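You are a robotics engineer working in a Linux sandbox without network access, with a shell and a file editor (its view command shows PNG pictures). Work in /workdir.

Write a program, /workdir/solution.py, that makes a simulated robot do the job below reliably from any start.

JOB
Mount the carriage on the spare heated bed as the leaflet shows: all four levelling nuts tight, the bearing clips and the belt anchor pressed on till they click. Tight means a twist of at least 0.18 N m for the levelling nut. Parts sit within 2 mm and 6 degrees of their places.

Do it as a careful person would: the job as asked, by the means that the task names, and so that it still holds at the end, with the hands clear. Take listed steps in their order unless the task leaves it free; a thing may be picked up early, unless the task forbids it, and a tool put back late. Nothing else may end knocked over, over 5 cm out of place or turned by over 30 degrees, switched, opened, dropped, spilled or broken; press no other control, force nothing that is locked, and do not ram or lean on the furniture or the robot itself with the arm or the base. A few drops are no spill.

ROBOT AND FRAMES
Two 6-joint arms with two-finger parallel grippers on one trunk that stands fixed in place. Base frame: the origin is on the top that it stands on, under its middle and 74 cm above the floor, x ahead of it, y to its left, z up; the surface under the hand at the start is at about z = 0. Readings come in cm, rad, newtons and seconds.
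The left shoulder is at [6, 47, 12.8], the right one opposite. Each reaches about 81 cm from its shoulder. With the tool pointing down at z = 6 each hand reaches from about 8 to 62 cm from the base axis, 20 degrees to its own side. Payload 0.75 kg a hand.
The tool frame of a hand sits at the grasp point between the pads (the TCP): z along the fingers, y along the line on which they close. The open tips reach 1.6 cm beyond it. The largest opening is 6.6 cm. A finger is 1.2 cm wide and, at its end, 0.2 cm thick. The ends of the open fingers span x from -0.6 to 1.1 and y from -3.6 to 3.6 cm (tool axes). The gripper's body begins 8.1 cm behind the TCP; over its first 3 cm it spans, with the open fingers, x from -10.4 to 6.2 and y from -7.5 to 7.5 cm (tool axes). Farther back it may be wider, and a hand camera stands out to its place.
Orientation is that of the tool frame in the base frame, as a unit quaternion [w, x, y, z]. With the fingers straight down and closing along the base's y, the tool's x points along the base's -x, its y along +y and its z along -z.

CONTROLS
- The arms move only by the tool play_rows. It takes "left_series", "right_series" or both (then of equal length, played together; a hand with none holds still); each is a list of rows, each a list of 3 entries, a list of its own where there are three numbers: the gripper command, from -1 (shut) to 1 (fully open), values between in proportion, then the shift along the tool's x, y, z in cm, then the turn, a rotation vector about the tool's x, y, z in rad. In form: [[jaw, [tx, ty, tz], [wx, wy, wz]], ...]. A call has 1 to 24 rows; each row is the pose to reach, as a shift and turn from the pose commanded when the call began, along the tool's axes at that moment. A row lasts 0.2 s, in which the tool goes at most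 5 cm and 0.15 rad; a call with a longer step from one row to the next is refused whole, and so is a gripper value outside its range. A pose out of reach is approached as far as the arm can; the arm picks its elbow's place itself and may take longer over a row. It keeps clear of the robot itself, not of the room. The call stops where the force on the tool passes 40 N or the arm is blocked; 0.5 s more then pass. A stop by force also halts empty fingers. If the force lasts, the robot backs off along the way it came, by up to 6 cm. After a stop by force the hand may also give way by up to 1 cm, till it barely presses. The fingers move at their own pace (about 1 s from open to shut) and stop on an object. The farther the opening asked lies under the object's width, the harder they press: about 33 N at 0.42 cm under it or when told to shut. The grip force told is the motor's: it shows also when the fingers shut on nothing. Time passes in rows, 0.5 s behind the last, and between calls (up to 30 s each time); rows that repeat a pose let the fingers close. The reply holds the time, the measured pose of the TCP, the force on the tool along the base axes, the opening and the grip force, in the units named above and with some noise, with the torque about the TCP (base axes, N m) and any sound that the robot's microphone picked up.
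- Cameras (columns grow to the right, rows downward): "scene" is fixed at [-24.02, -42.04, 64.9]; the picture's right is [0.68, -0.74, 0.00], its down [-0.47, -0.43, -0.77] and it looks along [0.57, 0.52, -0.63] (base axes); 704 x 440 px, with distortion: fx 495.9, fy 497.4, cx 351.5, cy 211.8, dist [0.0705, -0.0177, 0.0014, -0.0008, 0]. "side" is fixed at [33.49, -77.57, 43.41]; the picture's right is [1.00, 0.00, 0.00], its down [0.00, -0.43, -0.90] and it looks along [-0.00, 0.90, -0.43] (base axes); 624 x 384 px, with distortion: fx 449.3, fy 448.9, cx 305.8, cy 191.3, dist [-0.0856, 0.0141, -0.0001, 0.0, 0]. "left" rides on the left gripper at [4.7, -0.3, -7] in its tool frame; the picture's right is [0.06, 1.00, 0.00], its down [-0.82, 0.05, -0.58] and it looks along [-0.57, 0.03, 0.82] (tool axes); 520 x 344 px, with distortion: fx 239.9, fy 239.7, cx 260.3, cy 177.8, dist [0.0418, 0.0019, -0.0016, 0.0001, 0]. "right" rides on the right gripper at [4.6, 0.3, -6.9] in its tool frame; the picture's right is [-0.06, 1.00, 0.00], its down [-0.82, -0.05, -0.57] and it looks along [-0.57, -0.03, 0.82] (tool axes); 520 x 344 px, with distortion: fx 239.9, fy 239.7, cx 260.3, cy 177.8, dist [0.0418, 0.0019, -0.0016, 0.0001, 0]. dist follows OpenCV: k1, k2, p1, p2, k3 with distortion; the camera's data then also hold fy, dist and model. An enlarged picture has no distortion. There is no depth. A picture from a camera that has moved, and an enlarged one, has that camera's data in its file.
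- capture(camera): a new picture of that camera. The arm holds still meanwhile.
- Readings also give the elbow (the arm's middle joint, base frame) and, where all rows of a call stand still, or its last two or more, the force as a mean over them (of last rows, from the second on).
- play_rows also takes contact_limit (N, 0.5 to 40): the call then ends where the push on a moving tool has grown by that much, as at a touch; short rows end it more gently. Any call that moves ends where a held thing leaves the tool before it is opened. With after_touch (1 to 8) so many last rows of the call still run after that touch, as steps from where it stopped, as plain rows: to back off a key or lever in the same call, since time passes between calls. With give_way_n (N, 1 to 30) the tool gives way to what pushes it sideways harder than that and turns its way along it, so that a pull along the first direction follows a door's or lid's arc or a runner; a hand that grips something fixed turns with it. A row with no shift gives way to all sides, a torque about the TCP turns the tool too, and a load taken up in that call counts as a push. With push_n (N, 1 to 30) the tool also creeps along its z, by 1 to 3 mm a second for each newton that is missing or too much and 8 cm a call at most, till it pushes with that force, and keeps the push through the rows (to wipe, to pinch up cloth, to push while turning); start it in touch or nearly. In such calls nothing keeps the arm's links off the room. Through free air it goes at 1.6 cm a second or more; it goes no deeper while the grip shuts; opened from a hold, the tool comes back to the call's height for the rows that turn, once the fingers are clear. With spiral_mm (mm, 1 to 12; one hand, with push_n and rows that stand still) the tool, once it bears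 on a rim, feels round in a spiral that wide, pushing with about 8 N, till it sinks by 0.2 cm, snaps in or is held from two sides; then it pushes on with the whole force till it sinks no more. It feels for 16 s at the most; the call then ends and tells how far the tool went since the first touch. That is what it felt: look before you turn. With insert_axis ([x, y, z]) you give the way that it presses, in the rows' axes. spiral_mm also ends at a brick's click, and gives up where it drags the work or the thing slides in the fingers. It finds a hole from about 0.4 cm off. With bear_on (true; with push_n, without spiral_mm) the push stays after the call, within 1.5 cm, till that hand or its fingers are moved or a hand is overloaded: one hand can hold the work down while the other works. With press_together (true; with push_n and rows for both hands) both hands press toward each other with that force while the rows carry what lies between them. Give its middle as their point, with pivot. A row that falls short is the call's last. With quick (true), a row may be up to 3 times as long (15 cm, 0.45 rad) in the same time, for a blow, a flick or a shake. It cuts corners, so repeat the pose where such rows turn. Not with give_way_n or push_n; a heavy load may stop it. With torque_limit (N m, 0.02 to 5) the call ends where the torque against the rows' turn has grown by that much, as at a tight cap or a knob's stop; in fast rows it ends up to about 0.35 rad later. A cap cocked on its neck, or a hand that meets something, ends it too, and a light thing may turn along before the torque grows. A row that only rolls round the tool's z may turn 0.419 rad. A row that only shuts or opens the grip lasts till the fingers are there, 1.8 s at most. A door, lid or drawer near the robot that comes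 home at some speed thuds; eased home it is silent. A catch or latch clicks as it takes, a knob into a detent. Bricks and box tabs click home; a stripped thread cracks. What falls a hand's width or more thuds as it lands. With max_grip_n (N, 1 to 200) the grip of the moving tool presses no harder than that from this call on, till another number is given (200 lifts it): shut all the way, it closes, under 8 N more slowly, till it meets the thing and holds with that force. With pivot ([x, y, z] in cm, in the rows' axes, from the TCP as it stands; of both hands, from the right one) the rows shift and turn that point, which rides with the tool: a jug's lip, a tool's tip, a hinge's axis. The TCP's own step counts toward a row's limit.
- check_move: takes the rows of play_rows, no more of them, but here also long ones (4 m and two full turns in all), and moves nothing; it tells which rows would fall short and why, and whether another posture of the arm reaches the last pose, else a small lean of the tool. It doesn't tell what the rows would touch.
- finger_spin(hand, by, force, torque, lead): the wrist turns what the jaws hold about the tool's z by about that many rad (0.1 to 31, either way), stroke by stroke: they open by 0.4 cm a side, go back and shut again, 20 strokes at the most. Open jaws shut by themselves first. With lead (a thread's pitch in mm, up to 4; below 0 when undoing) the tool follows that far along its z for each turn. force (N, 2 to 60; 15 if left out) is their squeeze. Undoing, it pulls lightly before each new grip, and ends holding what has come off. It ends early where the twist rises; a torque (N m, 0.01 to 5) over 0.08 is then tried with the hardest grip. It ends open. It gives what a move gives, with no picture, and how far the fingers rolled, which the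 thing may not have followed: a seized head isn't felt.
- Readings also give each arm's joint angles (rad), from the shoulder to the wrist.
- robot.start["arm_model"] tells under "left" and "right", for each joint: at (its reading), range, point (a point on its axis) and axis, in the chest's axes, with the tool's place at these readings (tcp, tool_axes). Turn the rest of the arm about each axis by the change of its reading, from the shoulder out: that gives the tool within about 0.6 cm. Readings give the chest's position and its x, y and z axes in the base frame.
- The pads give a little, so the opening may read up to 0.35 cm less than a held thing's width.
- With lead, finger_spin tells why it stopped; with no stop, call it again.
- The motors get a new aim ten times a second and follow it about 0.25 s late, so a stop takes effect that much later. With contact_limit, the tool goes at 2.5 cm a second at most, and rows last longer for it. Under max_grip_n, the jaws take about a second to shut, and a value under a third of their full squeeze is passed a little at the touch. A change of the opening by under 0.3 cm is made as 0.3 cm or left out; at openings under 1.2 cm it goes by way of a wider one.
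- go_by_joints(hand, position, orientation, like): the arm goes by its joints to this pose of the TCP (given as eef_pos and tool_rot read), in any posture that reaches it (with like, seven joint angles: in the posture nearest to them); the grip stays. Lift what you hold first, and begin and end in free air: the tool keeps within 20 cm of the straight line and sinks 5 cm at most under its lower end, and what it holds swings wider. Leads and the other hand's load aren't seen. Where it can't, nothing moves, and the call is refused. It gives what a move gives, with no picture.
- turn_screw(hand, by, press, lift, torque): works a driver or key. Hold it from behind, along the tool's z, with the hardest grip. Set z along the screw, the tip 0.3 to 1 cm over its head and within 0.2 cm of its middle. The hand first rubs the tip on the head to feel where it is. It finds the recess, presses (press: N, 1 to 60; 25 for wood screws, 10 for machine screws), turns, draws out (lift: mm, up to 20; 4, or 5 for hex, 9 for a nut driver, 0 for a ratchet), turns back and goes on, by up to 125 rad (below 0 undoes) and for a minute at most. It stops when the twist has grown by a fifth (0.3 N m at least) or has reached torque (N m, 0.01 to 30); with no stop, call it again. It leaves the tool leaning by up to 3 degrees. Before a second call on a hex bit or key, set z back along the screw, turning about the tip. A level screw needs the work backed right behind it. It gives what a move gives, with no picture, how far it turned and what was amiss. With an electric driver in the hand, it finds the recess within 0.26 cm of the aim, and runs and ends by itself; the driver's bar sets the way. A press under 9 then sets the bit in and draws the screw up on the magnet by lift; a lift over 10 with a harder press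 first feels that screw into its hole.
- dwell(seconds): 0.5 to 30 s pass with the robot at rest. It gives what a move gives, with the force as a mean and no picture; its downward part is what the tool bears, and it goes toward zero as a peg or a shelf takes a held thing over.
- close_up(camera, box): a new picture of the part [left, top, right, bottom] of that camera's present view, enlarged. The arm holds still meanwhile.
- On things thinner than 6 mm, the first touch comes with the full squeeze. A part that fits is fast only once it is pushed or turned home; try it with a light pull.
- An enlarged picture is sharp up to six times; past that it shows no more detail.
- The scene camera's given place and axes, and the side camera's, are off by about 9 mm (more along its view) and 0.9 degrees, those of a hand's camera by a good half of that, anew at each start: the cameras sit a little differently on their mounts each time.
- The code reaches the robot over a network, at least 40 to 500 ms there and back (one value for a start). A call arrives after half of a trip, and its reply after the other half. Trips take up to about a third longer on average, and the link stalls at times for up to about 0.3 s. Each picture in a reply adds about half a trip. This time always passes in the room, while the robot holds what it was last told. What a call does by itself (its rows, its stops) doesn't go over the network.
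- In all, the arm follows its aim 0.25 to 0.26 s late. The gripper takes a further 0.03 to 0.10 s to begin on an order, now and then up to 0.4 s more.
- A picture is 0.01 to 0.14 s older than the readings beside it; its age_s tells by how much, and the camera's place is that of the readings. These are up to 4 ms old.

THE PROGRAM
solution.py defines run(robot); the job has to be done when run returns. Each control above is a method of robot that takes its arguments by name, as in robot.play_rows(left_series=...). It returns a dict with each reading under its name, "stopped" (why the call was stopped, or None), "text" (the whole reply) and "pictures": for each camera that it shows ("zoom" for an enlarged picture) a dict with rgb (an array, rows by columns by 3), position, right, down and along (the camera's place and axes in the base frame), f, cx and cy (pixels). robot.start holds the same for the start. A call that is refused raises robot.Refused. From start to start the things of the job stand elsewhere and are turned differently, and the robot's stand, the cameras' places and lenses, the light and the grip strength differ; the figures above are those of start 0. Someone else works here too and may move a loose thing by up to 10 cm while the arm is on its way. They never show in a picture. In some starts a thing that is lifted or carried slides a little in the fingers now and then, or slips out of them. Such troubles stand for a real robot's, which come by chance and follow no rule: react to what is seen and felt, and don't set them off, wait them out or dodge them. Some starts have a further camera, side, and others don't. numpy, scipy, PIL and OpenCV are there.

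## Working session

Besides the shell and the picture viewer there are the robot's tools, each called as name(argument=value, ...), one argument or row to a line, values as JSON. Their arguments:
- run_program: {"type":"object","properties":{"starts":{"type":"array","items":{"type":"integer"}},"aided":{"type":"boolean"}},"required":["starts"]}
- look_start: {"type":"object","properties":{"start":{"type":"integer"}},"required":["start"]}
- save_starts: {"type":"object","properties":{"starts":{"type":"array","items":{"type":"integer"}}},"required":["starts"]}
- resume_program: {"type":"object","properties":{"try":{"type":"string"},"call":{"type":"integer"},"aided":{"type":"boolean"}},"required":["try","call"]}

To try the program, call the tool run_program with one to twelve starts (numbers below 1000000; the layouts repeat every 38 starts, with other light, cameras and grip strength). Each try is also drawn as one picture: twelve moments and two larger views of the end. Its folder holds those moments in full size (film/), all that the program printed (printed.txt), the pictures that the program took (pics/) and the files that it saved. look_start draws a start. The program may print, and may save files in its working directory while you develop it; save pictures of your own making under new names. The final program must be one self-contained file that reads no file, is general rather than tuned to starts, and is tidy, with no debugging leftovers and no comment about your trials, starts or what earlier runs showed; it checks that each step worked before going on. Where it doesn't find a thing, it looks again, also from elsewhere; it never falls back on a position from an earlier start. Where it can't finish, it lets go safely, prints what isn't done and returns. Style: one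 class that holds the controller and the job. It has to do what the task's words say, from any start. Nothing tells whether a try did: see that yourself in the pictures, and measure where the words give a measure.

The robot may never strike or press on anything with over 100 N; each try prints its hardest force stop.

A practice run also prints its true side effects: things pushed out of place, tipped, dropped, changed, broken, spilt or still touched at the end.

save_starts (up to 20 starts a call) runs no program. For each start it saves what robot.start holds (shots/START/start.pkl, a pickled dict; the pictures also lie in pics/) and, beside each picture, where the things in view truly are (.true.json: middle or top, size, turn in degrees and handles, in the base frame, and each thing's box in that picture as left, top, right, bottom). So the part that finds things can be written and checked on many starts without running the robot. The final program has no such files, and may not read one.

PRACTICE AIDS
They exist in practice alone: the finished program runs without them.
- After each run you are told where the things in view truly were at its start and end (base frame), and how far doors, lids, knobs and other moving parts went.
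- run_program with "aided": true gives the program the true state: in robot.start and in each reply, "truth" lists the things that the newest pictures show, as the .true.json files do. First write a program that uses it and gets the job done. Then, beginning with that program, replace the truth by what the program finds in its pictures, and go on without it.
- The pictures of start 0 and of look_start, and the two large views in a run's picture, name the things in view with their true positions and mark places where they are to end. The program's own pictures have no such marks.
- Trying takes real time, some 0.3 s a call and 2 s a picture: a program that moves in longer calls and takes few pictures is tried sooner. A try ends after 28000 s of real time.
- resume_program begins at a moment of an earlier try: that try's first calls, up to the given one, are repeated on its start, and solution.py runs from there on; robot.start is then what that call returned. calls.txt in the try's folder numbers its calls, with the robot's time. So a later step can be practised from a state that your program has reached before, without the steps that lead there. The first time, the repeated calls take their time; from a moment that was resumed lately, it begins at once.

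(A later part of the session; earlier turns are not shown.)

```bash
cd /workdir; cat src/c_vision.py
```

```text
# --------------------------------------------------------------------------------- vision

FINGER_EDGE = np.array([(1.8, 2.08, -3), (0.85, 0.12, 1.6), (0.85, 0, 1.6), (-0.16, 0, 1.6), (-1.8, 0.45, -3)])
FINGER_HULLS = [np.r_[FINGER_EDGE, [(-3, 0.8, -6.5), (2.4, 3.3, -6), (-2, 4, -6)]],
                np.array(list(product((-2, 2.3), (0.7, 5), (-3.3, -6))))]
GRID = np.arange(-90.0, 91)


def make_view(picture, wood):
    axes = np.array([picture["right"], picture["down"], picture["along"]], float).T
    image = picture["rgb"].astype(np.float32)
    lens = picture.get("dist")
    return Record(image=image, wood=wood, free=np.ones(image.shape[:2], np.uint8),
                  focal=np.array([picture["f"], picture.get("fy", picture["f"])]),
                  centre=np.array([picture["cx"], picture["cy"]]),
                  lens=np.zeros(5) if lens is None else np.array(lens, float),
                  pose=pose(Rotation.from_matrix(axes).as_matrix(), picture["position"]))


def project(view, frame, points):
    """Pixels of points that are given in a frame."""
    seen = apply(inv(view.pose) @ frame, points)
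    x, y = np.moveaxis(np.clip(seen[..., :2] / np.maximum(seen[..., 2:], 1e-3), -4, 4), -1, 0)
    k1, k2, p1, p2, k3 = view.lens
    r = np.minimum(x * x + y * y, 2)
    gain = 1 + r * (k1 + r * (k2 + r * k3))
    bent = [x * gain + 2 * p1 * x * y + p2 * (r + 2 * x * x), y * gain + p1 * (r + 2 * y * y) + 2 * p2 * x * y]
    return np.stack(bent, -1) * view.focal + view.centre


def to_level(view, pixels, height):
    """Where the rays through some pixels come down to a height; far away if they never do."""
    flat = (np.array(pixels, float) - view.centre) / view.focal
    flat = cv2.undistortPoints(flat.reshape(-1, 1, 2), np.eye(3), view.lens)[:, 0]
    rays, eye = np.c_[flat, np.ones(len(flat))] @ view.pose[:3, :3].T, view.pose[:3, 3]
    return eye + rays * ((height - eye[2]) / np.minimum(rays[:, 2:], -1e-3))


def shows(view, pixels):
    """Which pixels lie inside the picture and are not behind the hand."""
    rows, columns = view.free.shape
    u, v = np.moveaxis(np.round(pixels).astype(int), -1, 0)
    inside = (u > 2) & (u < columns - 3) & (v > 2) & (v < rows - 3)
    return inside & (view.free[np.clip(v, 0, rows - 1), np.clip(u, 0, columns - 1)] > 0)


def sample(image, pixels):
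    pixels = pixels.astype(np.float32)
    return cv2.remap(image, pixels[..., 0], pixels[..., 1], cv2.INTER_LINEAR, borderMode=cv2.BORDER_REPLICATE)


def silhouette(view, frame, hulls, margin=0):
    mask = np.zeros_like(view.free)
    for points in hulls:
        hull = cv2.convexHull(np.round(project(view, frame, points) * 16).astype(np.int32))
        cv2.fillConvexPoly(mask, hull, 1, shift=4)
    return cv2.dilate(mask, np.ones((2 * margin + 1,) * 2))


def log_chroma(colours):
    logs = np.log(colours + 6)
    return np.stack([logs[..., 0] - logs[..., 1], logs[..., 2] - logs[..., 1]], -1)


def wood_chroma(picture):
    chroma = log_chroma(picture["rgb"].astype(np.float32)).reshape(-1, 2)
    middle = np.array([0.28, -0.37])
    for radius in (0.2, 0.12, 0.12):
        near = length(chroma - middle) < radius
        middle = np.median(chroma[near], 0) if near.mean() > 0.02 else middle
    return middle


def hue_distances(view, colours):
    """How far colours lie from each material of CHROMA."""
    chroma = (log_chroma(colours) - view.wood).astype(np.float32)[..., None, :]
    start, end = np.array(list(CHROMA.values()), np.float32).transpose(1, 0, 2)
    # A part is pale only where it shines; in the shade such a colour is wood that the part lights up.
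    shade = np.clip(np.log(np.percentile(view.image[::4, ::4, 0], 75) / (colours[..., 0] + 6)), 0, 1)[..., None]
    along = ((chroma - start) * (end - start)).sum(-1) / length(end - start) ** 2
    along = np.clip(along, 0.7 * shade * np.equal(HUES, "clip"), 1 + shade * np.equal(HUES, "wood"))
    return length(chroma - start - along[..., None] * (end - start))


def hue_mask(view, name):
    """The pixels that have a material's colour."""
    if not hasattr(view, "hues"):
        distances = hue_distances(view, cv2.GaussianBlur(view.image, (0, 0), 0.8))
        view.hues = np.where(distances.min(2) < 0.3, distances.argmin(2), -1)
    return (view.hues == HUES.index(name)).astype(np.uint8) & view.free


def paper_mask(view):
    """The pixels of wide white things."""
    wood, green = hue_mask(view, "wood") > 0, view.image[..., 1]
    white = hue_mask(view, "bearing") & (green > (1.25 * np.median(green[wood]) if wood.any() else 150))
    size = 2 * int(0.6 * view.focal[0] / view.pose[2, 3]) + 1
    white = cv2.morphologyEx(white, cv2.MORPH_CLOSE, np.ones((3, 3)))
    return cv2.dilate(cv2.morphologyEx(white, cv2.MORPH_OPEN, np.ones((size, size))), np.ones((5, 5)))


def outline(view, frame, body, spacing=5):
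    """Marks, some pixels apart, on those edges of a shape that show as a clean step in colour."""
    eye = apply(inv(frame), view.pose[:3, 3])
    solid, first, second = body.owners.T
    front = body.normals @ eye > body.offsets
    crease = np.abs(body.normals[solid, first, 2] - body.normals[solid, second, 2]) > 0.7
    edges = np.flatnonzero((front[solid, first] != front[solid, second]) | (front[solid, first] & crease))
    starts, ways = body.starts[edges], body.ends[edges] - body.starts[edges]
    counts = np.ceil(length(ways) / length(starts + ways / 2 - eye) * view.focal[0] / spacing).astype(int)
    shares = np.concatenate([(np.arange(n) + 0.5) / n for n in counts])
    starts, ways, solid = (np.repeat(values, counts, 0) for values in (starts, ways, solid[edges]))
    marks = Record(points=starts + shares[:, None] * ways, along=unit(ways), solid=solid)
    marks = subset(marks, shows(view, project(view, frame, marks.points)))
    if not len(marks.points):
        return marks
    marks.out = unit(np.cross(marks.along, marks.points - eye))
    marks.out *= np.where(((marks.points - body.middles[marks.solid]) * marks.out).sum(1) < 0, -1, 1)[:, None]
    step = 2 / view.focal[0] * length(marks.points - eye)[:, None] * marks.out
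    hits, shades = zip(*[cast(body, eye, marks.points + k * step) for k in (-1, -0.1, 0.1, 1)])
    material = body.materials[np.array(hits)]
    colour = np.array(list(COLOURS.values()))[material] * np.array(shades)[..., None]
    marks.inner, marks.outer, marks.contrast = material[1], material[2], unit(colour[1] - colour[2])
    mirror = (marks.inner == MATERIALS.index("bearing")) & (marks.outer != MATERIALS.index("hole"))
    return subset(marks, (hits[1] == marks.solid) & ~mirror & (length(colour[1] - colour[2]) > 45)
                  & (length(colour[0] - colour[1]) < 30) & (length(colour[2] - colour[3]) < 30))


def find_edges(view, frame, marks, reach):
    """Looks across each mark of an outline, up to reach pixels far, for the step that it predicts."""
    pixels = project(view, frame, marks.points)
    tangent = unit(project(view, frame, marks.points + 0.01 * marks.along) - pixels)
    normal = tangent[:, ::-1] * (1, -1)
    normal *= np.sign(((project(view, frame, marks.points + 0.01 * marks.out) - pixels) * normal).sum(1))[:, None]
    steps = np.arange(-reach - 2.5, reach + 2.51, 0.5)
    grid = pixels[:, None] + steps[:, None] * normal[:, None]
    profile = sum(sample(view.image, grid + k * tangent[:, None]) for k in (-1, 0, 1)) / 3
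    change = (profile[:, 2:-6] + profile[:, 3:-5] - profile[:, 5:-3] - profile[:, 6:-2]) / 3
    strength = (change * marks.contrast[:, None]).sum(2)
    weight = np.tile(np.exp(-0.5 * (steps[4:-4] / reach) ** 2), (len(pixels), 1))
    for name in ("spacer", "nut", "clip", "anchor"):
        rim = (marks.inner == MATERIALS.index(name)) & (marks.inner != marks.outer)
        if rim.any():
            distances = hue_distances(view, profile[rim])
            lead = np.delete(distances, HUES.index(name), -1).min(-1) - distances[..., HUES.index(name)]
            member = np.clip(0.5 + lead / 0.3, 0, 1)
            strength[rim] = length(change[rim])
            weight[rim] *= np.clip(2 * (member[:, :-8] - member[:, 8:]), 0, 1)
    before, peak, after = strength[:, :-2], strength[:, 1:-1], strength[:, 2:]
    merit = np.where((peak >= before) & (peak > after), peak * weight[:, 1:-1], 0)
    best = np.arange(len(pixels)), merit.argmax(1)
    bend = np.minimum(before[best] - 2 * peak[best] + after[best], -1e-6)
    found = pixels + (steps[5:-5][best[1]] + 0.25 * (before[best] - after[best]) / bend)[:, None] * normal
    visible = shows(view, pixels)
    edges = Record(points=marks.points, pixels=found, normal=normal, inner=marks.inner)
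    return subset(edges, visible & shows(view, found) & (merit[best] > 3)), visible.sum()


def edge_errors(view, frame, edges):
    return ((project(view, frame, edges.points) - edges.pixels) * edges.normal).sum(1)


def track(view, marks_from, prior, spread, reaches=(6, 3, 2), start=None):
    """Fits a pose to a picture by its outline. The spread tells how sure the prior is, in its own axes."""
    frame, stiffness = prior if start is None else start, np.diag(1 / np.array(spread, float) ** 2)
    for reach in reaches:
        marks = marks_from(frame)
        edges, visible = find_edges(view, frame, marks, reach) if len(marks.points) else (marks, 0)
        if len(edges.points) < 6:
            return Record(pose=prior, score=0, count=0)
        slopes = jacobian(lambda step: edge_errors(view, frame @ twist(step), edges), np.zeros(6))
        errors, step = edge_errors(view, frame, edges), np.zeros(6)
        for rounds in range(1, 7):
            scale = max(reach / 2 / rounds, 0.6)
            weights = 1 / (1 + ((errors + slopes @ step) / scale) ** 2) ** 2
            information = slopes.T @ (weights[:, None] * slopes)
            pull = slopes.T @ (weights * errors) + stiffness @ untwist(inv(prior) @ frame)
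            step = -np.linalg.solve(information + stiffness, pull)
        frame = frame @ twist(step)
    count = (np.abs(edge_errors(view, frame, edges)) < max(1, view.focal[0] / 500)).sum()
    return Record(pose=frame, score=count / visible, count=count, information=information, edges=edges)


def track_shape(view, body, prior, spread, reaches=(6, 3, 2), start=None):
    return track(view, lambda frame: outline(view, frame, body), prior, spread, reaches, start)


def track_part(view, kind, body, prior, spread, reaches):
    """Fits a part. A nut is fitted as a disc first, and then by its teeth, however they stand."""
    fit = track_shape(view, body, prior, spread, reaches)
    if kind == "nut":
        spins = turn(Z, np.arange(4) * TOOTH_ANGLE / 4)
        fits = [track_shape(view, TOOTHED_NUT, prior @ spin, (*spread[:5], 0.2), (5, 3, 2), fit.pose @ spin) for spin in spins]
        fit = max(fits, key=lambda fit: fit.count)
        fit.pose = fit.pose @ turn(Z, -heading(inv(prior) @ fit.pose))
    return fit


def find_bearing(view, frame, standing):
    """Searches round a pose for the two dark rings of a lying bearing, or for the dark end of a standing one.

    Gives the pose at which they show best, or None.
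    """
    pixel = length(frame[:3, 3] - view.pose[:3, 3]) / view.focal[0]
    grey = np.log(cv2.GaussianBlur(view.image.mean(2), (0, 0), 0.035 / pixel) + 10)
    steps, top = np.arange(-1.2, 1.2, 0.06), np.array([0, 0, 2.4 if standing else 1.3])
    offsets = np.array(list(product(steps, steps, [0])))
    middles = project(view, frame, offsets + top) - project(view, frame, top)
    best = None, 0.15
    for angle in [0] if standing else np.arange(-90, 90, 5) * DEG:
        if standing:
            lines = [top + radius * turn(Z, np.arange(12) * 30 * DEG)[:, :3, 0] for radius in (0.5, 0.69, 0.69)]
        else:
            eye = apply(inv(frame @ turn(Z, angle)), view.pose[:3, 3])
            arc = np.arctan2(eye[0], eye[2] - 0.75) + np.linspace(-1, 1, 6)
            lines = [[(0.75 * np.sin(a), y + aside, 0.75 + 0.75 * np.cos(a)) for a in arc for y in (-RING, RING)]
                     for aside in (0, -0.15, 0.15)]
        dark, left, right = (sample(grey, middles[:, None] + line) for line in project(view, frame @ turn(Z, angle), lines))
        darker = np.clip(np.minimum(left, right) - dark, -0.1, 0.7).reshape(len(offsets), -1, 2).mean(1).min(1)
        if darker.max() > best[1]:
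            best = frame @ shift(*offsets[darker.argmax()]) @ turn(Z, angle), darker.max()
    return best[0]


def finger_marks(opening, eye):
    """The outline of the dark fingertips, as the hand's camera sees it."""
    points, along, away = [], [], []
    for side, (first, last, count, out) in product((-1, 1), ((0, 1, 14, 1), (2, 3, 6, -1), (4, 3, 14, -1))):
        start, end = (FINGER_EDGE[[first, last]] + (0, opening / 2, 0)) * (1, side, 1)
        points += list(np.linspace(start, end, count + 2)[1:-1])
        along += [unit(end - start)] * count
        away += [(max(out, 0), side * out, max(out, 0))] * count
    points, along = np.array(points), np.array(along)
    out = unit(np.cross(along, points - eye))
    black = np.full(len(points), MATERIALS.index("black"))
    return Record(points=points, along=along, out=out * np.sign((out * away).sum(1))[:, None], inner=black,
                  outer=0 * black, contrast=np.tile(-unit(np.array([1, 0.6, 0.4])), (len(points), 1)))


def bed_rim(view):
    """Pixels on the border of the biggest red patch, save where the picture or a finger cuts it off."""
    mask = cv2.morphologyEx(hue_mask(view, "bed"), cv2.MORPH_OPEN, np.ones((3, 3)))
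    count, labels, stats, _ = cv2.connectedComponentsWithStats(mask)
    if count < 2 or stats[1:, cv2.CC_STAT_AREA].max() < 500:
        return None
    patch = (labels == 1 + stats[1:, cv2.CC_STAT_AREA].argmax()).astype(np.uint8)
    cv2.fillConvexPoly(patch, cv2.convexHull(cv2.findNonZero(patch)), 1)
    rim = cv2.findContours(patch, cv2.RETR_EXTERNAL, cv2.CHAIN_APPROX_NONE)[0][0][::2, 0]
    true = cv2.erode(view.free, np.ones((9, 9)), borderValue=0) & cv2.dilate(mask, np.ones((5, 5)))
    rim = rim[true[rim[:, 1], rim[:, 0]] > 0]
    return rim if len(rim) > 40 else None


def red_places(view):
    """The two poses that the bed may have if it is the biggest red patch of a picture; none without such a patch."""
    rim = bed_rim(view)
    if rim is None:
        return []
    middle, _, angle = cv2.minAreaRect(to_level(view, rim, BED_HEIGHT)[:, :2].astype(np.float32))
    return [shift(*middle, BED_HEIGHT) @ turn(Z, (angle + more) * DEG) for more in (0, 90)]


def fit_bed(view, guess):
    """Fits the bed, first to the border of its red face and then by all its edges. Gives None if it doesn't fit."""
    rim = bed_rim(view)
    if rim is None:
        return None
    points = np.r_[[view.pose[:3, 3]], to_level(view, rim, BED_HEIGHT)]

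    def placed(error):
        return view.pose @ twist(error) @ inv(view.pose) @ guess

    def misses(error):
        ends = apply(inv(placed(error)), points)
        hits = ends[0] + (ends[1:] - ends[0]) * ends[0, 2] / (ends[0, 2] - ends[1:, 2:])
        return np.r_[(np.abs(hits[:, :2]) - (11, 8.5)).max(1), error[:3] * 0.3, error[3:] * 3]

    error = np.zeros(6)
    for loss, scale in (("soft_l1", 0.5), ("cauchy", 0.2)):
        error = least_squares(misses, error, loss=loss, f_scale=scale).x
    if np.mean(np.abs(misses(error)[:-6]) < 0.5) < 0.6:
        return None
    fit = track_shape(view, shape(SOLIDS["bed"] + SOLIDS["nest"]), placed(error), [1] * 3 + [0.1] * 3, (5, 3, 2, 2))
    return fit if fit.score > 0.7 and fit.count > 120 else None


def patches(view, kind):
    """The borders of the whole patches of a part's colour."""
    mask = hue_mask(view, kind) & ~paper_mask(view) if kind == "bearing" else hue_mask(view, kind)
    mask = cv2.morphologyEx(mask, cv2.MORPH_OPEN, np.ones((3, 3)))
    if kind == "bearing":
        mask = cv2.morphologyEx(mask, cv2.MORPH_CLOSE, np.ones((5, 5)))
    clear = cv2.erode(view.free, np.ones((3, 3)), borderValue=0)
    for border in cv2.findContours(mask, cv2.RETR_LIST, cv2.CHAIN_APPROX_NONE)[0]:
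        if cv2.contourArea(border, True) < -20 and clear[border[:, 0, 1], border[:, 0, 0]].mean() > 0.93:
            yield border[:, 0]


def overlap(view, border, rest, frame):
    """Slides a part over its floor to cover a patch. Gives the pose and the share that they have in common."""
    scale, middle = 48 / np.ptp(border, axis=0).max(), border.mean(0)

    def paint(polygons):
        canvas = np.zeros((96, 96), np.uint8)
        for polygon in polygons:
            cv2.fillPoly(canvas, [np.round(((polygon - middle) * scale + 48) * 16).astype(np.int32)], 1, shift=4)
        return canvas

    def centre(canvas):
        moments = cv2.moments(canvas, True)
        return (np.array([moments["m10"], moments["m01"]]) / max(moments["m00"], 1) - 48) / scale + middle

    patch = cv2.dilate(paint([border]), np.ones((int(scale / 2) * 2 + 1,) * 2))
    for _ in range(2):
        covered = paint([cv2.convexHull(project(view, frame, hull).astype(np.float32))[:, 0] for hull in rest.hulls])
        ends = to_level(view, [centre(patch), centre(covered)], frame[2, 3] + rest.size[2] / 2)
        frame = shift(*ends[0] - ends[1]) @ frame
    return frame, (patch & covered).sum() / (patch | covered).sum()


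def guesses(view, border, kind, floor):
    """The ways in which a part could lie so as to make a patch, the likeliest first."""
    middle = to_level(view, [border.mean(0)], floor + 0.8)[0]
    depth = apply(inv(view.pose), middle)[2]
    area = (cv2.contourArea(border) + len(border) / 2) * depth ** 3 / view.focal[0] ** 2 / length(middle - view.pose[:3, 3])
    if not (5 < area < 14 if kind == "nut" else 1.3 < area < 9):
        return []
    found = []
    for rest in RESTS[kind]:
        lopsided = kind in ("clip", "anchor") and rest.righted is RESTS[kind][0]
        for first in (0, 180)[:1 + lopsided]:
            angles = [0] if rest.round else np.arange(first, first + 180, 12) * DEG
            fits = [overlap(view, border, rest, shift(*middle[:2], floor) @ turn(Z, angle)) for angle in angles]
            frame, share = max(fits, key=lambda fit: fit[1])
            found.append(Record(kind=kind, rest=rest, pose=frame, share=share))
    return sorted(found, key=lambda guess: -guess.share)


def stands_alone(view, border):
    """Whether a patch is surrounded by bare table or paper."""
    ring = (border - border.mean(0)) * 1.3 + 4 * unit(border - border.mean(0)) + border.mean(0)
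    u, v = np.round(ring[shows(view, ring)]).astype(int).T
    return (hue_mask(view, "wood") | paper_mask(view))[v, u].sum() > 0.55 * len(u)


def far_edge(views, nearest):
    """For each y of GRID, the x at which a leaflet stands on the table, at nearest or beyond."""
    cells = np.stack(np.broadcast_arrays(GRID[:, None], GRID, 0), -1)
    votes = np.zeros(cells.shape[:2])
    for view in views:
        pixels, green = project(view, np.eye(4), cells), view.image[..., 1]
        pale = hue_mask(view, "bearing") & (green > 0.7 * np.median(green[view.free > 0]))
        votes += shows(view, pixels) * sample((pale & view.unknown) - 2.0 * hue_mask(view, "wood"), pixels)
    blocked = cv2.morphologyEx((votes > 0).astype(np.uint8), cv2.MORPH_CLOSE, np.ones((3, 5)))
    blocked = cv2.morphologyEx(blocked, cv2.MORPH_OPEN, np.ones((1, 9)))
    blocked[GRID < nearest], blocked[-1] = 0, 1
    return cv2.erode(GRID[blocked.argmax(0)][None] - 0.5, np.ones((1, 5)))[0]


def rough_carriage(view):
    """The level pose in which the carriage's plate best covers the dark pixels of a picture."""
    axis, near = np.arange(-10, 80, 0.5), np.arange(-15, 15.1, 0.5)
    pixels = project(view, np.eye(4), np.stack(np.broadcast_arrays(axis[:, None], axis, 1.6), -1))
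    red = cv2.GaussianBlur(view.image[..., 0], (0, 0), 1)
    dark = red < 0.4 * np.percentile(red[view.free > 0], 75)
    votes = (shows(view, pixels) * sample(2 * dark.astype(np.float32) - 1, pixels)).astype(np.float32)
    best = -np.inf, None
    for angle in np.arange(0, 180, 3) * DEG:
        x, y, _ = np.abs(apply(turn(Z, -angle), np.stack(np.broadcast_arrays(near[:, None], near, 0), -1))).transpose(2, 0, 1)
        plate = (x < 11.1) & (y < 8.6) & ((y > 6.4) | (x < 6.9) & ((x > 3.5) | (y < 1.4)))
        beside = (x < 12.6) & (y < 10.1) & ~plate
        scores = cv2.filter2D(votes, -1, plate / plate.sum() - beside / beside.sum(), borderType=cv2.BORDER_CONSTANT)
        if scores.max() > best[0]:
            i, j = np.unravel_index(scores.argmax(), scores.shape)
            best = scores.max(), shift(axis[i], axis[j], 1.6) @ turn(Z, angle)
    return best[1]


def bare_table(views):
    """The cells of GRID that the pictures show to be bare wood."""
    cells = np.stack(np.broadcast_arrays(GRID[:, None], GRID, 0), -1)
    votes = np.zeros(cells.shape[:2])
    for view in views:
        pixels = project(view, np.eye(4), cells)
        votes += shows(view, pixels) * sample(hue_mask(view, "wood") - np.float32(0.4), pixels)
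    return votes > 0
```

```bash
cd /workdir; cat src/d_control.py
```

```text
# ------------------------------------------------------------------- controller and the job

# How far an arm may be from its drawing: joint zeros, camera seat, and the height and lean of its foot.
ARM_SPREAD = np.r_[0.02, 0.01, 0.01, 0.05, 0.05, 0.08, [1.0] * 3, [0.008] * 3, 0.1, 0.1, 0.1, 0.003, 0.003]
TRAVEL_HEIGHT = 10
JAW_GAP = 1.3
LEANS = (0, 10, -10, 20, -20, 30, -30, 38, -38, 45, -45)
# A part that has tipped over is taken at this lean, and set down leaning the other way.
RIGHTING_LEAN = 38
# In a tight place the jaws may be turned and tipped by so many degrees from a part's faces; it then follows them.
SKEWS = list(product((0, 15, -15), (0, 12, -12)))
ANY_TURN, HALF_TURN = np.arange(0, 360, 15) * DEG, (0, np.pi)
# For each part: the grip that fits it (its spins and leans, the fingertips' height on the part, and where along
# the pads it sits), the turns that leave it the same, the share of its outline that a good fit explains, the
# heights over its seat at which it begins to go in and at which it is surely in, its play there in x and y, and
# whether it snaps on or else how far off its seat a picture may show it.
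KINDS = {
    "spacer": Record(spins=(), leans=LEANS[:5], height=0.6, pad=0.3, turns=ANY_TURN, score=0.5,
                     entry=3.6, inside=3.1, play=(0.1, 0.1), snaps=False, leeway=(0.4, 0.4, 0.4)),
    "carriage": Record(spins=(0, 180), leans=(0,), height=0.12, pad=0.35, turns=HALF_TURN, score=0.6,
                       entry=1.8, inside=1.47, play=(0.1, 0.1), snaps=False, leeway=(0.4, 0.4, 0.3)),
    "nut": Record(spins=(), leans=LEANS[:5], height=0.3, pad=0.3, turns=ANY_TURN, score=0.5,
                  entry=1.4, inside=1.07, play=(0.1, 0.1), snaps=False),
    "bearing": Record(spins=(0, 180), leans=LEANS[:3], height=0.65, pad=0.3, turns=HALF_TURN, score=0.55,
                      entry=0.4, inside=0.18, play=(0.3, 0.06), snaps=False, leeway=(0.25, 0.16, 0.2)),
    "clip": Record(spins=(90, 270), leans=(0,), height=0.8, pad=0.3, turns=HALF_TURN, score=0.6,
                   entry=0.6, inside=0.3, play=(0.2, 0.05), snaps=True),
    "anchor": Record(spins=(0, 90, 180, 270), leans=(0,), height=0.9, pad=0.3, turns=HALF_TURN, score=0.6,
                     entry=0.9, inside=0.3, play=(0.07, 0.07), snaps=True),
}
PLATE_HEIGHT = 2.2
# The steps of the leaflet: each kind of part with its seats in the bed's frame.
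STEPS = {"spacer": [shift(x, y) for x, y in STUDS], "carriage": [shift(z=PLATE_HEIGHT)],
         "nut": [shift(x, y, PLATE_HEIGHT) for x, y in STUDS],
         "bearing": [shift(x, y, PLATE_HEIGHT) for x, y in CRADLES],
         "clip": [shift(x, y, PLATE_HEIGHT) for x, y in CRADLES], "anchor": [shift(z=PLATE_HEIGHT)]}
JOINT_STIFFNESS, WRIST_STIFFNESS, WRIST_FRICTION = 295, 13.3, 0.055
# With the elbow bent less than this, the arm wanders up and down by itself.
STEADY_ELBOW = 0.8
# Its rounded edges make a held clip look so much farther from the camera's side of the hand than it is.
CLIP_BIAS = 0.06
NUT_OPENING, ROLL, TWIST = 5.0, 2.7, 0.31


class Assembler:
    """Drives the two arms and does the job."""

    def __init__(self, robot):
        self.robot = robot
        self.state = robot.start
        self.pictures = robot.start["pictures"]
        self.wood = {name: wood_chroma(picture) for name, picture in self.pictures.items()}
        self.arms = {hand: Record(errors=np.zeros(len(ARM_SPREAD)), command=None, opening=FULL_OPENING,
                                  held=None, fingers=None, sightings=[]) for hand in SIDE}
        self.bed = None
        self.far_edge = np.full(len(GRID), 50.0)
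        self.parts = []
        self.mounted = []
        self.bare = None
        self.clicks = 0
        self.surveys = 0
        self.failures = []

    # ---- readings and calibrated kinematics

    def call(self, control, **arguments):
        reply = getattr(self.robot, control)(**arguments)
        if "left_joint angles" in reply:
            self.state = reply
        self.clicks += any(sound in str(reply.get("heard")) for sound in ("snap", "click"))
        return reply

    def joints(self, hand):
        """The joint readings, refined with the finer reading of the tool's place."""
        joints = np.array(self.state[hand + "_joint angles"])[[0, 1, 3, 4, 5, 6]]
        places = forward(hand, joints + 1e-5 * np.eye(7, 6))[:, :3, 3]
        return joints + 1e-5 * (self.state[hand + "_eef_pos"] - places[6]) @ np.linalg.pinv(places[:6] - places[6])

    def width(self, hand):
        return self.state[hand + "_gripper_width"]

    @staticmethod
    def foot(hand, errors):
        return shift(6, 47 * SIDE[hand]) @ twist(np.r_[errors[12:], 0]) @ shift(-6, -47 * SIDE[hand])

    def tool(self, hand, joints=None, errors=None):
        """The true pose of the tool at some joint readings."""
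        joints = self.joints(hand) if joints is None else joints
        errors = self.arms[hand].errors if errors is None else errors
        return self.foot(hand, errors) @ forward(hand, joints + errors[:6])

    def mount(self, hand, errors=None):
        errors = self.arms[hand].errors if errors is None else errors
        return CAMERA_MOUNT[hand] @ twist(errors[6:12])

    def solve(self, hand, tool, roll=None):
        """The joint readings at which the tool truly has a pose, or None if it is out of reach.

        Coming from a given roll, the wrist stays at the end of its range rather than jump to the other end.
        """
        errors = self.arms[hand].errors
        joints = inverse(hand, inv(self.foot(hand, errors)) @ tool)
        if joints is None:
            return None
        joints = joints - errors[:6]
        if roll is not None:
            joints[5] = np.clip(np.unwrap([roll, joints[5]])[1], *0.999 * JOINT_RANGE[:, 5])
        inside = (joints > JOINT_RANGE[0]).all() and (joints < JOINT_RANGE[1]).all()
        return joints if inside and arm_is_clear(hand, joints) else None

    # ---- motion

    def slack(self, hand, joints):
        held = self.arms[hand].held
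        return joint_slack(hand, joints, 0.22 if held and held.kind == "carriage" else 0)

    def resync(self, hand):
        """Makes the arm's command known again after a call that has changed it by itself."""
        arm, joints = self.arms[hand], self.joints(hand)
        arm.command = joints - np.mean(self.slack(hand, joints), 0)
        target = forward(hand, arm.command)
        try:
            self.call("go_by_joints", hand=hand, position=target[:3, 3].tolist(), like=self.state[hand + "_joint angles"],
                      orientation=np.roll(Rotation.from_matrix(target[:3, :3]).as_quat(), 1).tolist())
        except self.robot.Refused:
            arm.command = joints

    def send(self, hand, commands):
        """Plays joint commands as rows. Returns the last reply; a stop ends the series."""
        arm, dense = self.arms[hand], []
        for before, after in zip([arm.command] + commands, commands):
            for count in range(int(np.abs(after - before).max() / 0.15) + 1, 200):
                between = np.linspace(before, after, count + 1)
                steps = untwist(inv(forward(hand, between[:-1])) @ forward(hand, between[1:]))
                if length(steps[:, :3]).max() < 4.5 and length(steps[:, 3:]).max() < 0.14:
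                    break
            dense += list(between[1:])
        for batch in np.array_split(np.array(dense), (len(dense) + 19) // 20):
            steps = untwist(inv(forward(hand, arm.command)) @ forward(hand, batch))
            reply = self.play(hand, steps, batch[-1])
            if reply["stopped"]:
                break
        return reply

    def play(self, hand, steps, command, **limits):
        """Plays shifts and turns that end at a joint command."""
        arm = self.arms[hand]
        jaw = float(np.clip(2 * arm.opening / FULL_OPENING - 1, -1, 1))
        reply = self.call("play_rows", **{hand + "_series": [[jaw, step[:3], step[3:]] for step in steps.tolist()]}, **limits)
        arm.command = command
        if reply["stopped"] or "out of reach" in reply["text"]:
            self.resync(hand)
        if arm.held and self.width(hand) < arm.held.width - 0.5:
            raise InterruptedError(f"the {arm.held.kind} has slipped out of the {hand} hand")
        return reply

    def roll(self, hand, angle, pace=0.41, **limits):
        """Rolls the tool about its own axis to an angle, clockwise from the middle of its range."""
        command = self.arms[hand].command
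        way = angle + SIDE[hand] * command[5]
        shares = np.r_[np.linspace(0, 1, int(abs(way) / pace) + 2)[1:], 1]
        return self.play(hand, np.outer(shares, (0, 0, 0, 0, 0, way)), np.r_[command[:5], -SIDE[hand] * angle], **limits)

    def follow(self, hand, path):
        """Drives the joints through a path of readings, leading each by its friction."""
        arm, here = self.arms[hand], self.joints(hand)
        moving = np.abs(np.array(path) - here).max(0) > 4e-4
        lag, commands, previous = here - arm.command, [], here
        for joints in path:
            rising, falling = self.slack(hand, joints)
            if np.abs(joints - here).max() < 0.1:
                rising, falling = np.minimum(rising, lag), np.maximum(falling, lag)
            step = (joints - previous) * moving
            lag = np.where(step > 0, rising, np.where(step < 0, falling, lag))
            commands += [] if commands else [here - lag]
            commands.append(joints - lag)
            previous = joints
        self.send(hand, commands)

    @staticmethod
    def eased(rows):
        """Shares of a way that takes about so many rows, beginning and ending gently."""
        time = np.linspace(0, 1, int(1.3 * rows) + 3)[1:]
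        return time - 0.7 * np.sin(2 * np.pi * time) / (2 * np.pi)

    def line(self, hand, target, speed=12):
        """Moves the tool straight to a true pose, as far as the arm reaches."""
        start = self.tool(hand)
        step = untwist(inv(start) @ target)
        rows = max(length(step[:3]) / (0.2 * speed), length(step[3:]) / 0.1)
        path = [self.joints(hand)]
        for share in self.eased(rows):
            joints = self.solve(hand, start @ twist(share * step), path[-1][5])
            path += [] if joints is None else [joints]
        if len(path) > 1:
            self.follow(hand, path[1:])

    def swing(self, hand, goal):
        """Moves by the joints to a set of readings."""
        here = self.joints(hand)
        rows = np.abs((goal - here) / (0.07, 0.07, 0.09, 0.11, 0.11, 0.11)).max()
        self.follow(hand, [here + share * (goal - here) for share in self.eased(rows)])

    def relax(self, hand):
        """Puts each joint's command in the middle of its friction, where the joint doesn't creep."""
        joints = self.joints(hand)
        self.send(hand, list(np.linspace(self.arms[hand].command, joints - np.mean(self.slack(hand, joints), 0), 4)[1:]))

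    def radius(self, hand):
        return length(self.tool(hand)[:2, 3] - shoulder(hand)[:2])

    def sink(self, hand, depth):
        """Lowers or lifts the tool a little by the shoulder alone, which gives the cleanest path."""
        arm, joints = self.arms[hand], self.joints(hand)
        goal = arm.command.copy()
        goal[1] = joints[1] + depth / self.radius(hand) - self.slack(hand, joints)[int(depth < 0)][1]
        self.send(hand, list(np.linspace(arm.command, goal, 5)[1:]))

    def hover(self, hand, tool, height):
        """Goes to where the shoulder alone can lower the tool by a height into a pose."""
        joints = self.solve(hand, tool)
        if joints is not None:
            self.line(hand, self.tool(hand, joints - SHOULDER * height / self.radius(hand)), speed=6)
            self.relax(hand)

    def trim(self, hand, offset, goal, tolerance, twist_tolerance):
        """Steers the wrist until a frame on the tool, lowered by the shoulder, would land on a goal."""
        def miss(joints):
            for _ in range(2):
                joints = joints + SHOULDER * ((self.tool(hand, joints) @ offset)[2, 3] - goal[2, 3]) / radius
            landed = self.tool(hand, joints) @ offset
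            return np.r_[goal[:2, 3] - landed[:2, 3], heading(goal @ inv(landed))]

        radius = self.radius(hand)
        for attempt in range(10):
            joints = self.joints(hand)
            error = miss(joints)
            self.say('  trim', error * [1, 1, 57])
            if length(error[:2]) < tolerance * (1 + attempt / 10) and abs(error[2]) < twist_tolerance * (1 + attempt / 10):
                break
            step = -np.linalg.solve(jacobian(miss, joints)[:, 3:], error)
            command = self.arms[hand].command + np.r_[0, 0, 0, step] * (1 if length(error[:2]) > 0.15 else 0.7)
            command[3:] = np.clip(command, *JOINT_RANGE)[3:]
            # The robot ignores very small changes, so the shoulder makes a detour within its friction.
            self.send(hand, [command - 0.005 * SHOULDER, command] * 2)

    def feel_down(self, hand, offset, height, step=0.25):
        """Lowers a frame on the tool to a height, or until it meets something. Tells how far above it stays."""
        def above():
            return (self.tool(hand) @ offset)[2, 3] - height

        self.sink(hand, max(above() - 2 * step, 0.1))
        pressed, softness = 0, max(1, (self.radius(hand) / 46) ** 2)
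        while above() > 0.05 and pressed < softness * (0.3 if above() < 3 * step else 0.6):
            before, way = above(), min(step, above() + 0.05)
            command = self.arms[hand].command + SHOULDER * way / self.radius(hand)
            self.send(hand, [command] * 2)
            pressed = max(0, pressed + way - before + above())
            self.say('  feel %.2f %.2f' % (above(), pressed), (self.tool(hand) @ offset)[:2, 3], self.state[hand + '_wrist_force'])
        return above()

    def press(self, hand, force):
        """Pushes straight down with about a force (N), to which the shoulder and the elbow each give their share."""
        arm, joints = self.arms[hand], self.joints(hand)
        rising, falling = self.slack(hand, joints)
        goal = joints - (rising + (falling - rising) * (1 - SHOULDER) / 2)
        goal += joint_torques(hand, joints, [(5, (0, 0, -force), TIP)]) / JOINT_STIFFNESS
        goal = np.where((0, 1, 1, 0, 0, 0), goal, arm.command)
        self.send(hand, list(np.linspace(arm.command, goal, 4)[1:]) + [goal])

    def clearance(self, tool, opening, blocks=()):
        """Least room between the hand and the table, the trunk, the leaflets and some blocks."""
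        points = hand_points(opening)
        margin = np.clip(-0.12 * points[:, 2], 0, 1)
        points = apply(tool, points)
        x, y, z = points.T
        trunk = np.hypot(x + 0.35 * np.maximum(z - 11, 0), y) - np.interp(z, (4, 7, 11, 13, 40), (5.1, 4.3, 3.5, 2.3, 7))
        gaps = [z + 0.3, trunk, np.maximum((np.interp(y, GRID, self.far_edge) - x) * 0.9 + z * 0.43, z - 30)]
        for frame, half, radius, top in blocks:
            local = apply(inv(frame), points)
            gaps.append(np.maximum(beside(local, half) - radius, local[:, 2] - top))
        return (np.min(gaps, 0) - margin).min()

    def travel(self, hand, target):
        """Goes to a pose by way of a height at which the hand passes over everything."""
        arm, goal = self.arms[hand], self.raised(hand, target, 0)
        for other in SIDE.keys() - {hand}:
            if self.tool(other)[1, 3] * SIDE[other] < 42 and target[1, 3] * SIDE[hand] < 46:
                self.park(other)
        ends = [self.tool(hand), target]
        for height in range(TRAVEL_HEIGHT, 34, 4):
            ways = [self.raised(hand, end, height) for end in ends]
            tools = self.tool(hand, np.linspace(*ways, 15))
            if min(min(self.clearance(tool, arm.opening), tool[2, 3] - 8.5) for tool in tools[1:-1]) > 0.5:
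                break
        if ends[0][2, 3] < height - 0.5:
            self.line(hand, self.tool(hand, ways[0]), speed=18)
        self.swing(hand, ways[1])
        if length(ways[1] - goal) > 1e-3:
            self.line(hand, self.tool(hand, goal), speed=18)

    def raised(self, hand, tool, height):
        """Joint readings for a pose lifted to a height, drawn toward the shoulder as far as need be."""
        inward = unit(shoulder(hand)[:2] - tool[:2, 3])
        for distance in np.arange(0, 30, 0.5):
            joints = self.solve(hand, shift(*distance * inward, max(0, height - tool[2, 3])) @ tool)
            if joints is not None:
                return joints
        return self.joints(hand)

    def park(self, hand):
        self.travel(hand, shift(34, 47 * SIDE[hand], 20) @ DOWN)

    # ---- pictures

    def look(self, hand, at=None, zoom=1):
        """A picture from a hand, with the camera's calibrated pose; enlarged round a point if one is given."""
        camera = self.tool(hand) @ self.mount(hand)
        if zoom == 1:
            picture = self.call("capture", camera=hand)["pictures"][hand]
        else:
            whole = make_view(self.pictures[hand], self.wood[hand])
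            whole.pose, size = camera, np.array(whole.free.shape[::-1])
            corner = np.clip(project(whole, np.eye(4), at) - size / zoom / 2, 0, size - size / zoom)
            area = np.r_[corner, corner + size / zoom].astype(int).tolist()
            picture = self.call("close_up", camera=hand, box=area)["pictures"]["zoom"]
        view = make_view(picture, self.wood[hand])
        view.pose, view.tool, view.joints = camera, self.tool(hand), self.joints(hand)
        hulls = [(hull + (0, self.width(hand) / 2, 0)) * (1, side, 1) for hull in FINGER_HULLS for side in (-1, 1)]
        view.free = 1 - silhouette(view, view.tool, hulls, 3)
        return view

    def viewpoint(self, hand, point, distance, spin=0.0, lean=0.0, way=0.0):
        """A clear tool pose that points at a place from a distance, leaning as little as it must, or None."""
        swing = np.arctan2(*(point - shoulder(hand))[1::-1])
        for out, extra in product(sorted(np.arange(-25, 56, 5) * DEG, key=abs), (0, 0.5, -0.5, 1.2, -1.2)):
            tool = (shift(*point) @ turn(Z, swing) @ turn(Y, -out) @ turn(Z, way) @ turn(Y, -lean)
                    @ turn(Z, spin - swing + extra - way) @ DOWN @ shift(z=-distance))
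            if self.solve(hand, tool) is not None and self.clearance(tool, FULL_OPENING) > 1:
                return tool
        return None

    def look_at(self, hand, place, distance, spin=0.0, short=0):
        """Goes and takes a picture of a place, pointing so far short of it. Gives None if the hand can't get there."""
        tool = self.viewpoint(hand, apply(shift(*place[:2]) @ turn(Z, spin), (-short, 0, 0)), distance, spin)
        if tool is None:
            return None
        self.travel(hand, tool)
        return self.look(hand)

    # ---- calibration

    def see_fingers(self, hand):
        """Measures where the camera sits on the hand from the outline of the open fingers."""
        view = self.look(hand)
        view.free[:] = 1
        fit = track(view, lambda frame: finger_marks(self.width(hand), (inv(frame) @ view.pose)[:3, 3]), view.tool, [1] * 3 + [0.008] * 3,
                    (28, 20, 12, 6, 3, 2))
        if fit.score > 0.7:
            arm = self.arms[hand]
            arm.fingers = Record(seen=inv(view.pose) @ fit.pose, weights=self.whitening(fit.information, 0.005))
            arm.errors[6:12] = untwist(inv(arm.fingers.seen @ CAMERA_MOUNT[hand]))

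    @staticmethod
    def whitening(information, floor, noise=0):
        """Weights that turn the error of a fitted pose into numbers of about one."""
        spread = inv(information / 2 + 1e-6 * np.eye(6)) + np.diag([floor] * 3 + [floor / 30] * 3) ** 2 + noise
        return np.linalg.cholesky(inv(spread)).T

    def see_bed(self, hand):
        """Adds a measurement of the bed from where the hand is to its calibration."""
        view = self.look(hand)
        fit = fit_bed(view, self.bed)
        if fit:
            seen = inv(view.pose) @ fit.pose
            wobble = 7e-4 * jacobian(lambda joints: untwist(inv(self.tool(hand, joints) @ self.mount(hand) @ seen) @ fit.pose), view.joints)
            self.arms[hand].sightings.append((view.joints, seen, self.whitening(fit.information, 0.01, wobble @ wobble.T)))

    def adjust(self):
        """Fits both arms' errors and the bed's place to all that the cameras have measured."""
        def unpack(scaled):
            bed = shift(*scaled[:2] * 3) @ self.bed @ turn(Z, scaled[2] * 0.1)
            return bed, dict(zip(SIDE, scaled[3:].reshape(2, -1) * ARM_SPREAD))

        def misses(scaled):
            bed, errors = unpack(scaled)
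            out = [scaled]
            for hand, arm in self.arms.items():
                mount = self.mount(hand, errors[hand])
                if arm.fingers:
                    out.append(arm.fingers.weights @ untwist(inv(mount @ arm.fingers.seen)))
                if arm.sightings:
                    joints, seen, weights = map(np.array, zip(*arm.sightings))
                    apart = untwist(inv(self.tool(hand, joints, errors[hand]) @ mount @ seen) @ bed)
                    out.append(np.einsum("nij,nj->ni", weights, apart).ravel())
            return np.concatenate(out)

        start = np.concatenate([np.zeros(3)] + [arm.errors / ARM_SPREAD for arm in self.arms.values()])
        start = least_squares(misses, start, max_nfev=6).x
        self.bed, errors = unpack(least_squares(misses, start, loss="soft_l1", f_scale=2, max_nfev=30).x)
        for hand, arm in self.arms.items():
            arm.errors = errors[hand]

    def find_bed(self):
        """Finds the bed with the left hand: where the first pictures show red, or else here and there on the table."""
        views = [make_view(picture, self.wood[name]) for name, picture in self.pictures.items()]
        places = [guess[:2, 3] for view in views for guess in red_places(view)[:1]]
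        places = [place for place in places if length(place - shoulder("left")[:2]) < 65]
        for place, spin in product(places + list(product((32, 22, 42), (10, 25, -5))), (0, -0.8)):
            for _ in range(2):
                view = self.look_at("left", place, 23, spin, 7)
                reds = red_places(view) if view else []
                fits = [fit for fit in (fit_bed(view, guess) for guess in reds) if fit and tilt(fit.pose) < 0.2]
                if fits:
                    bed = max(fits, key=lambda fit: fit.count).pose
                    self.bed = shift(*bed[:2, 3], BED_HEIGHT) @ turn(Z, heading(bed) % np.pi)
                    self.far_edge[:] = self.bed[0, 3] + 18
                    return
                if not reds:
                    break
                place = reds[0][:2, 3]
        raise RuntimeError("the bed was not found")

    def calibrate(self, hand):
        arm = self.arms[hand]
        for k, spin in enumerate([0, 0.9, 1.7, 2.5, -2.5, -1.7, -0.9, 0.2, 1.3, 2.1, -2.1, -1.3, -0.4, 0.5]):
            if len(arm.sightings) >= 8 and arm.fingers:
                return
            distance, spin = (13, 19)[k % 2], spin + np.arctan2(*(self.bed[:3, 3] - shoulder(hand))[1::-1])
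            tool = self.viewpoint(hand, self.bed[:3, 3], distance, spin)
            aim = self.bed[:3, 3] + (0 if tool is None else 4 * tool[:3, 0] * (1, 1, 0))
            tool = self.viewpoint(hand, aim, distance, spin, 0.2, 2.4 * k)
            if tool is None:
                continue
            self.travel(hand, tool)
            if not arm.fingers:
                self.see_fingers(hand)
            self.see_bed(hand)
            if len(arm.sightings) == 2:
                self.adjust()
        if len(arm.sightings) < 5:
            raise RuntimeError(f"the {hand} arm could not be calibrated on the bed")
```

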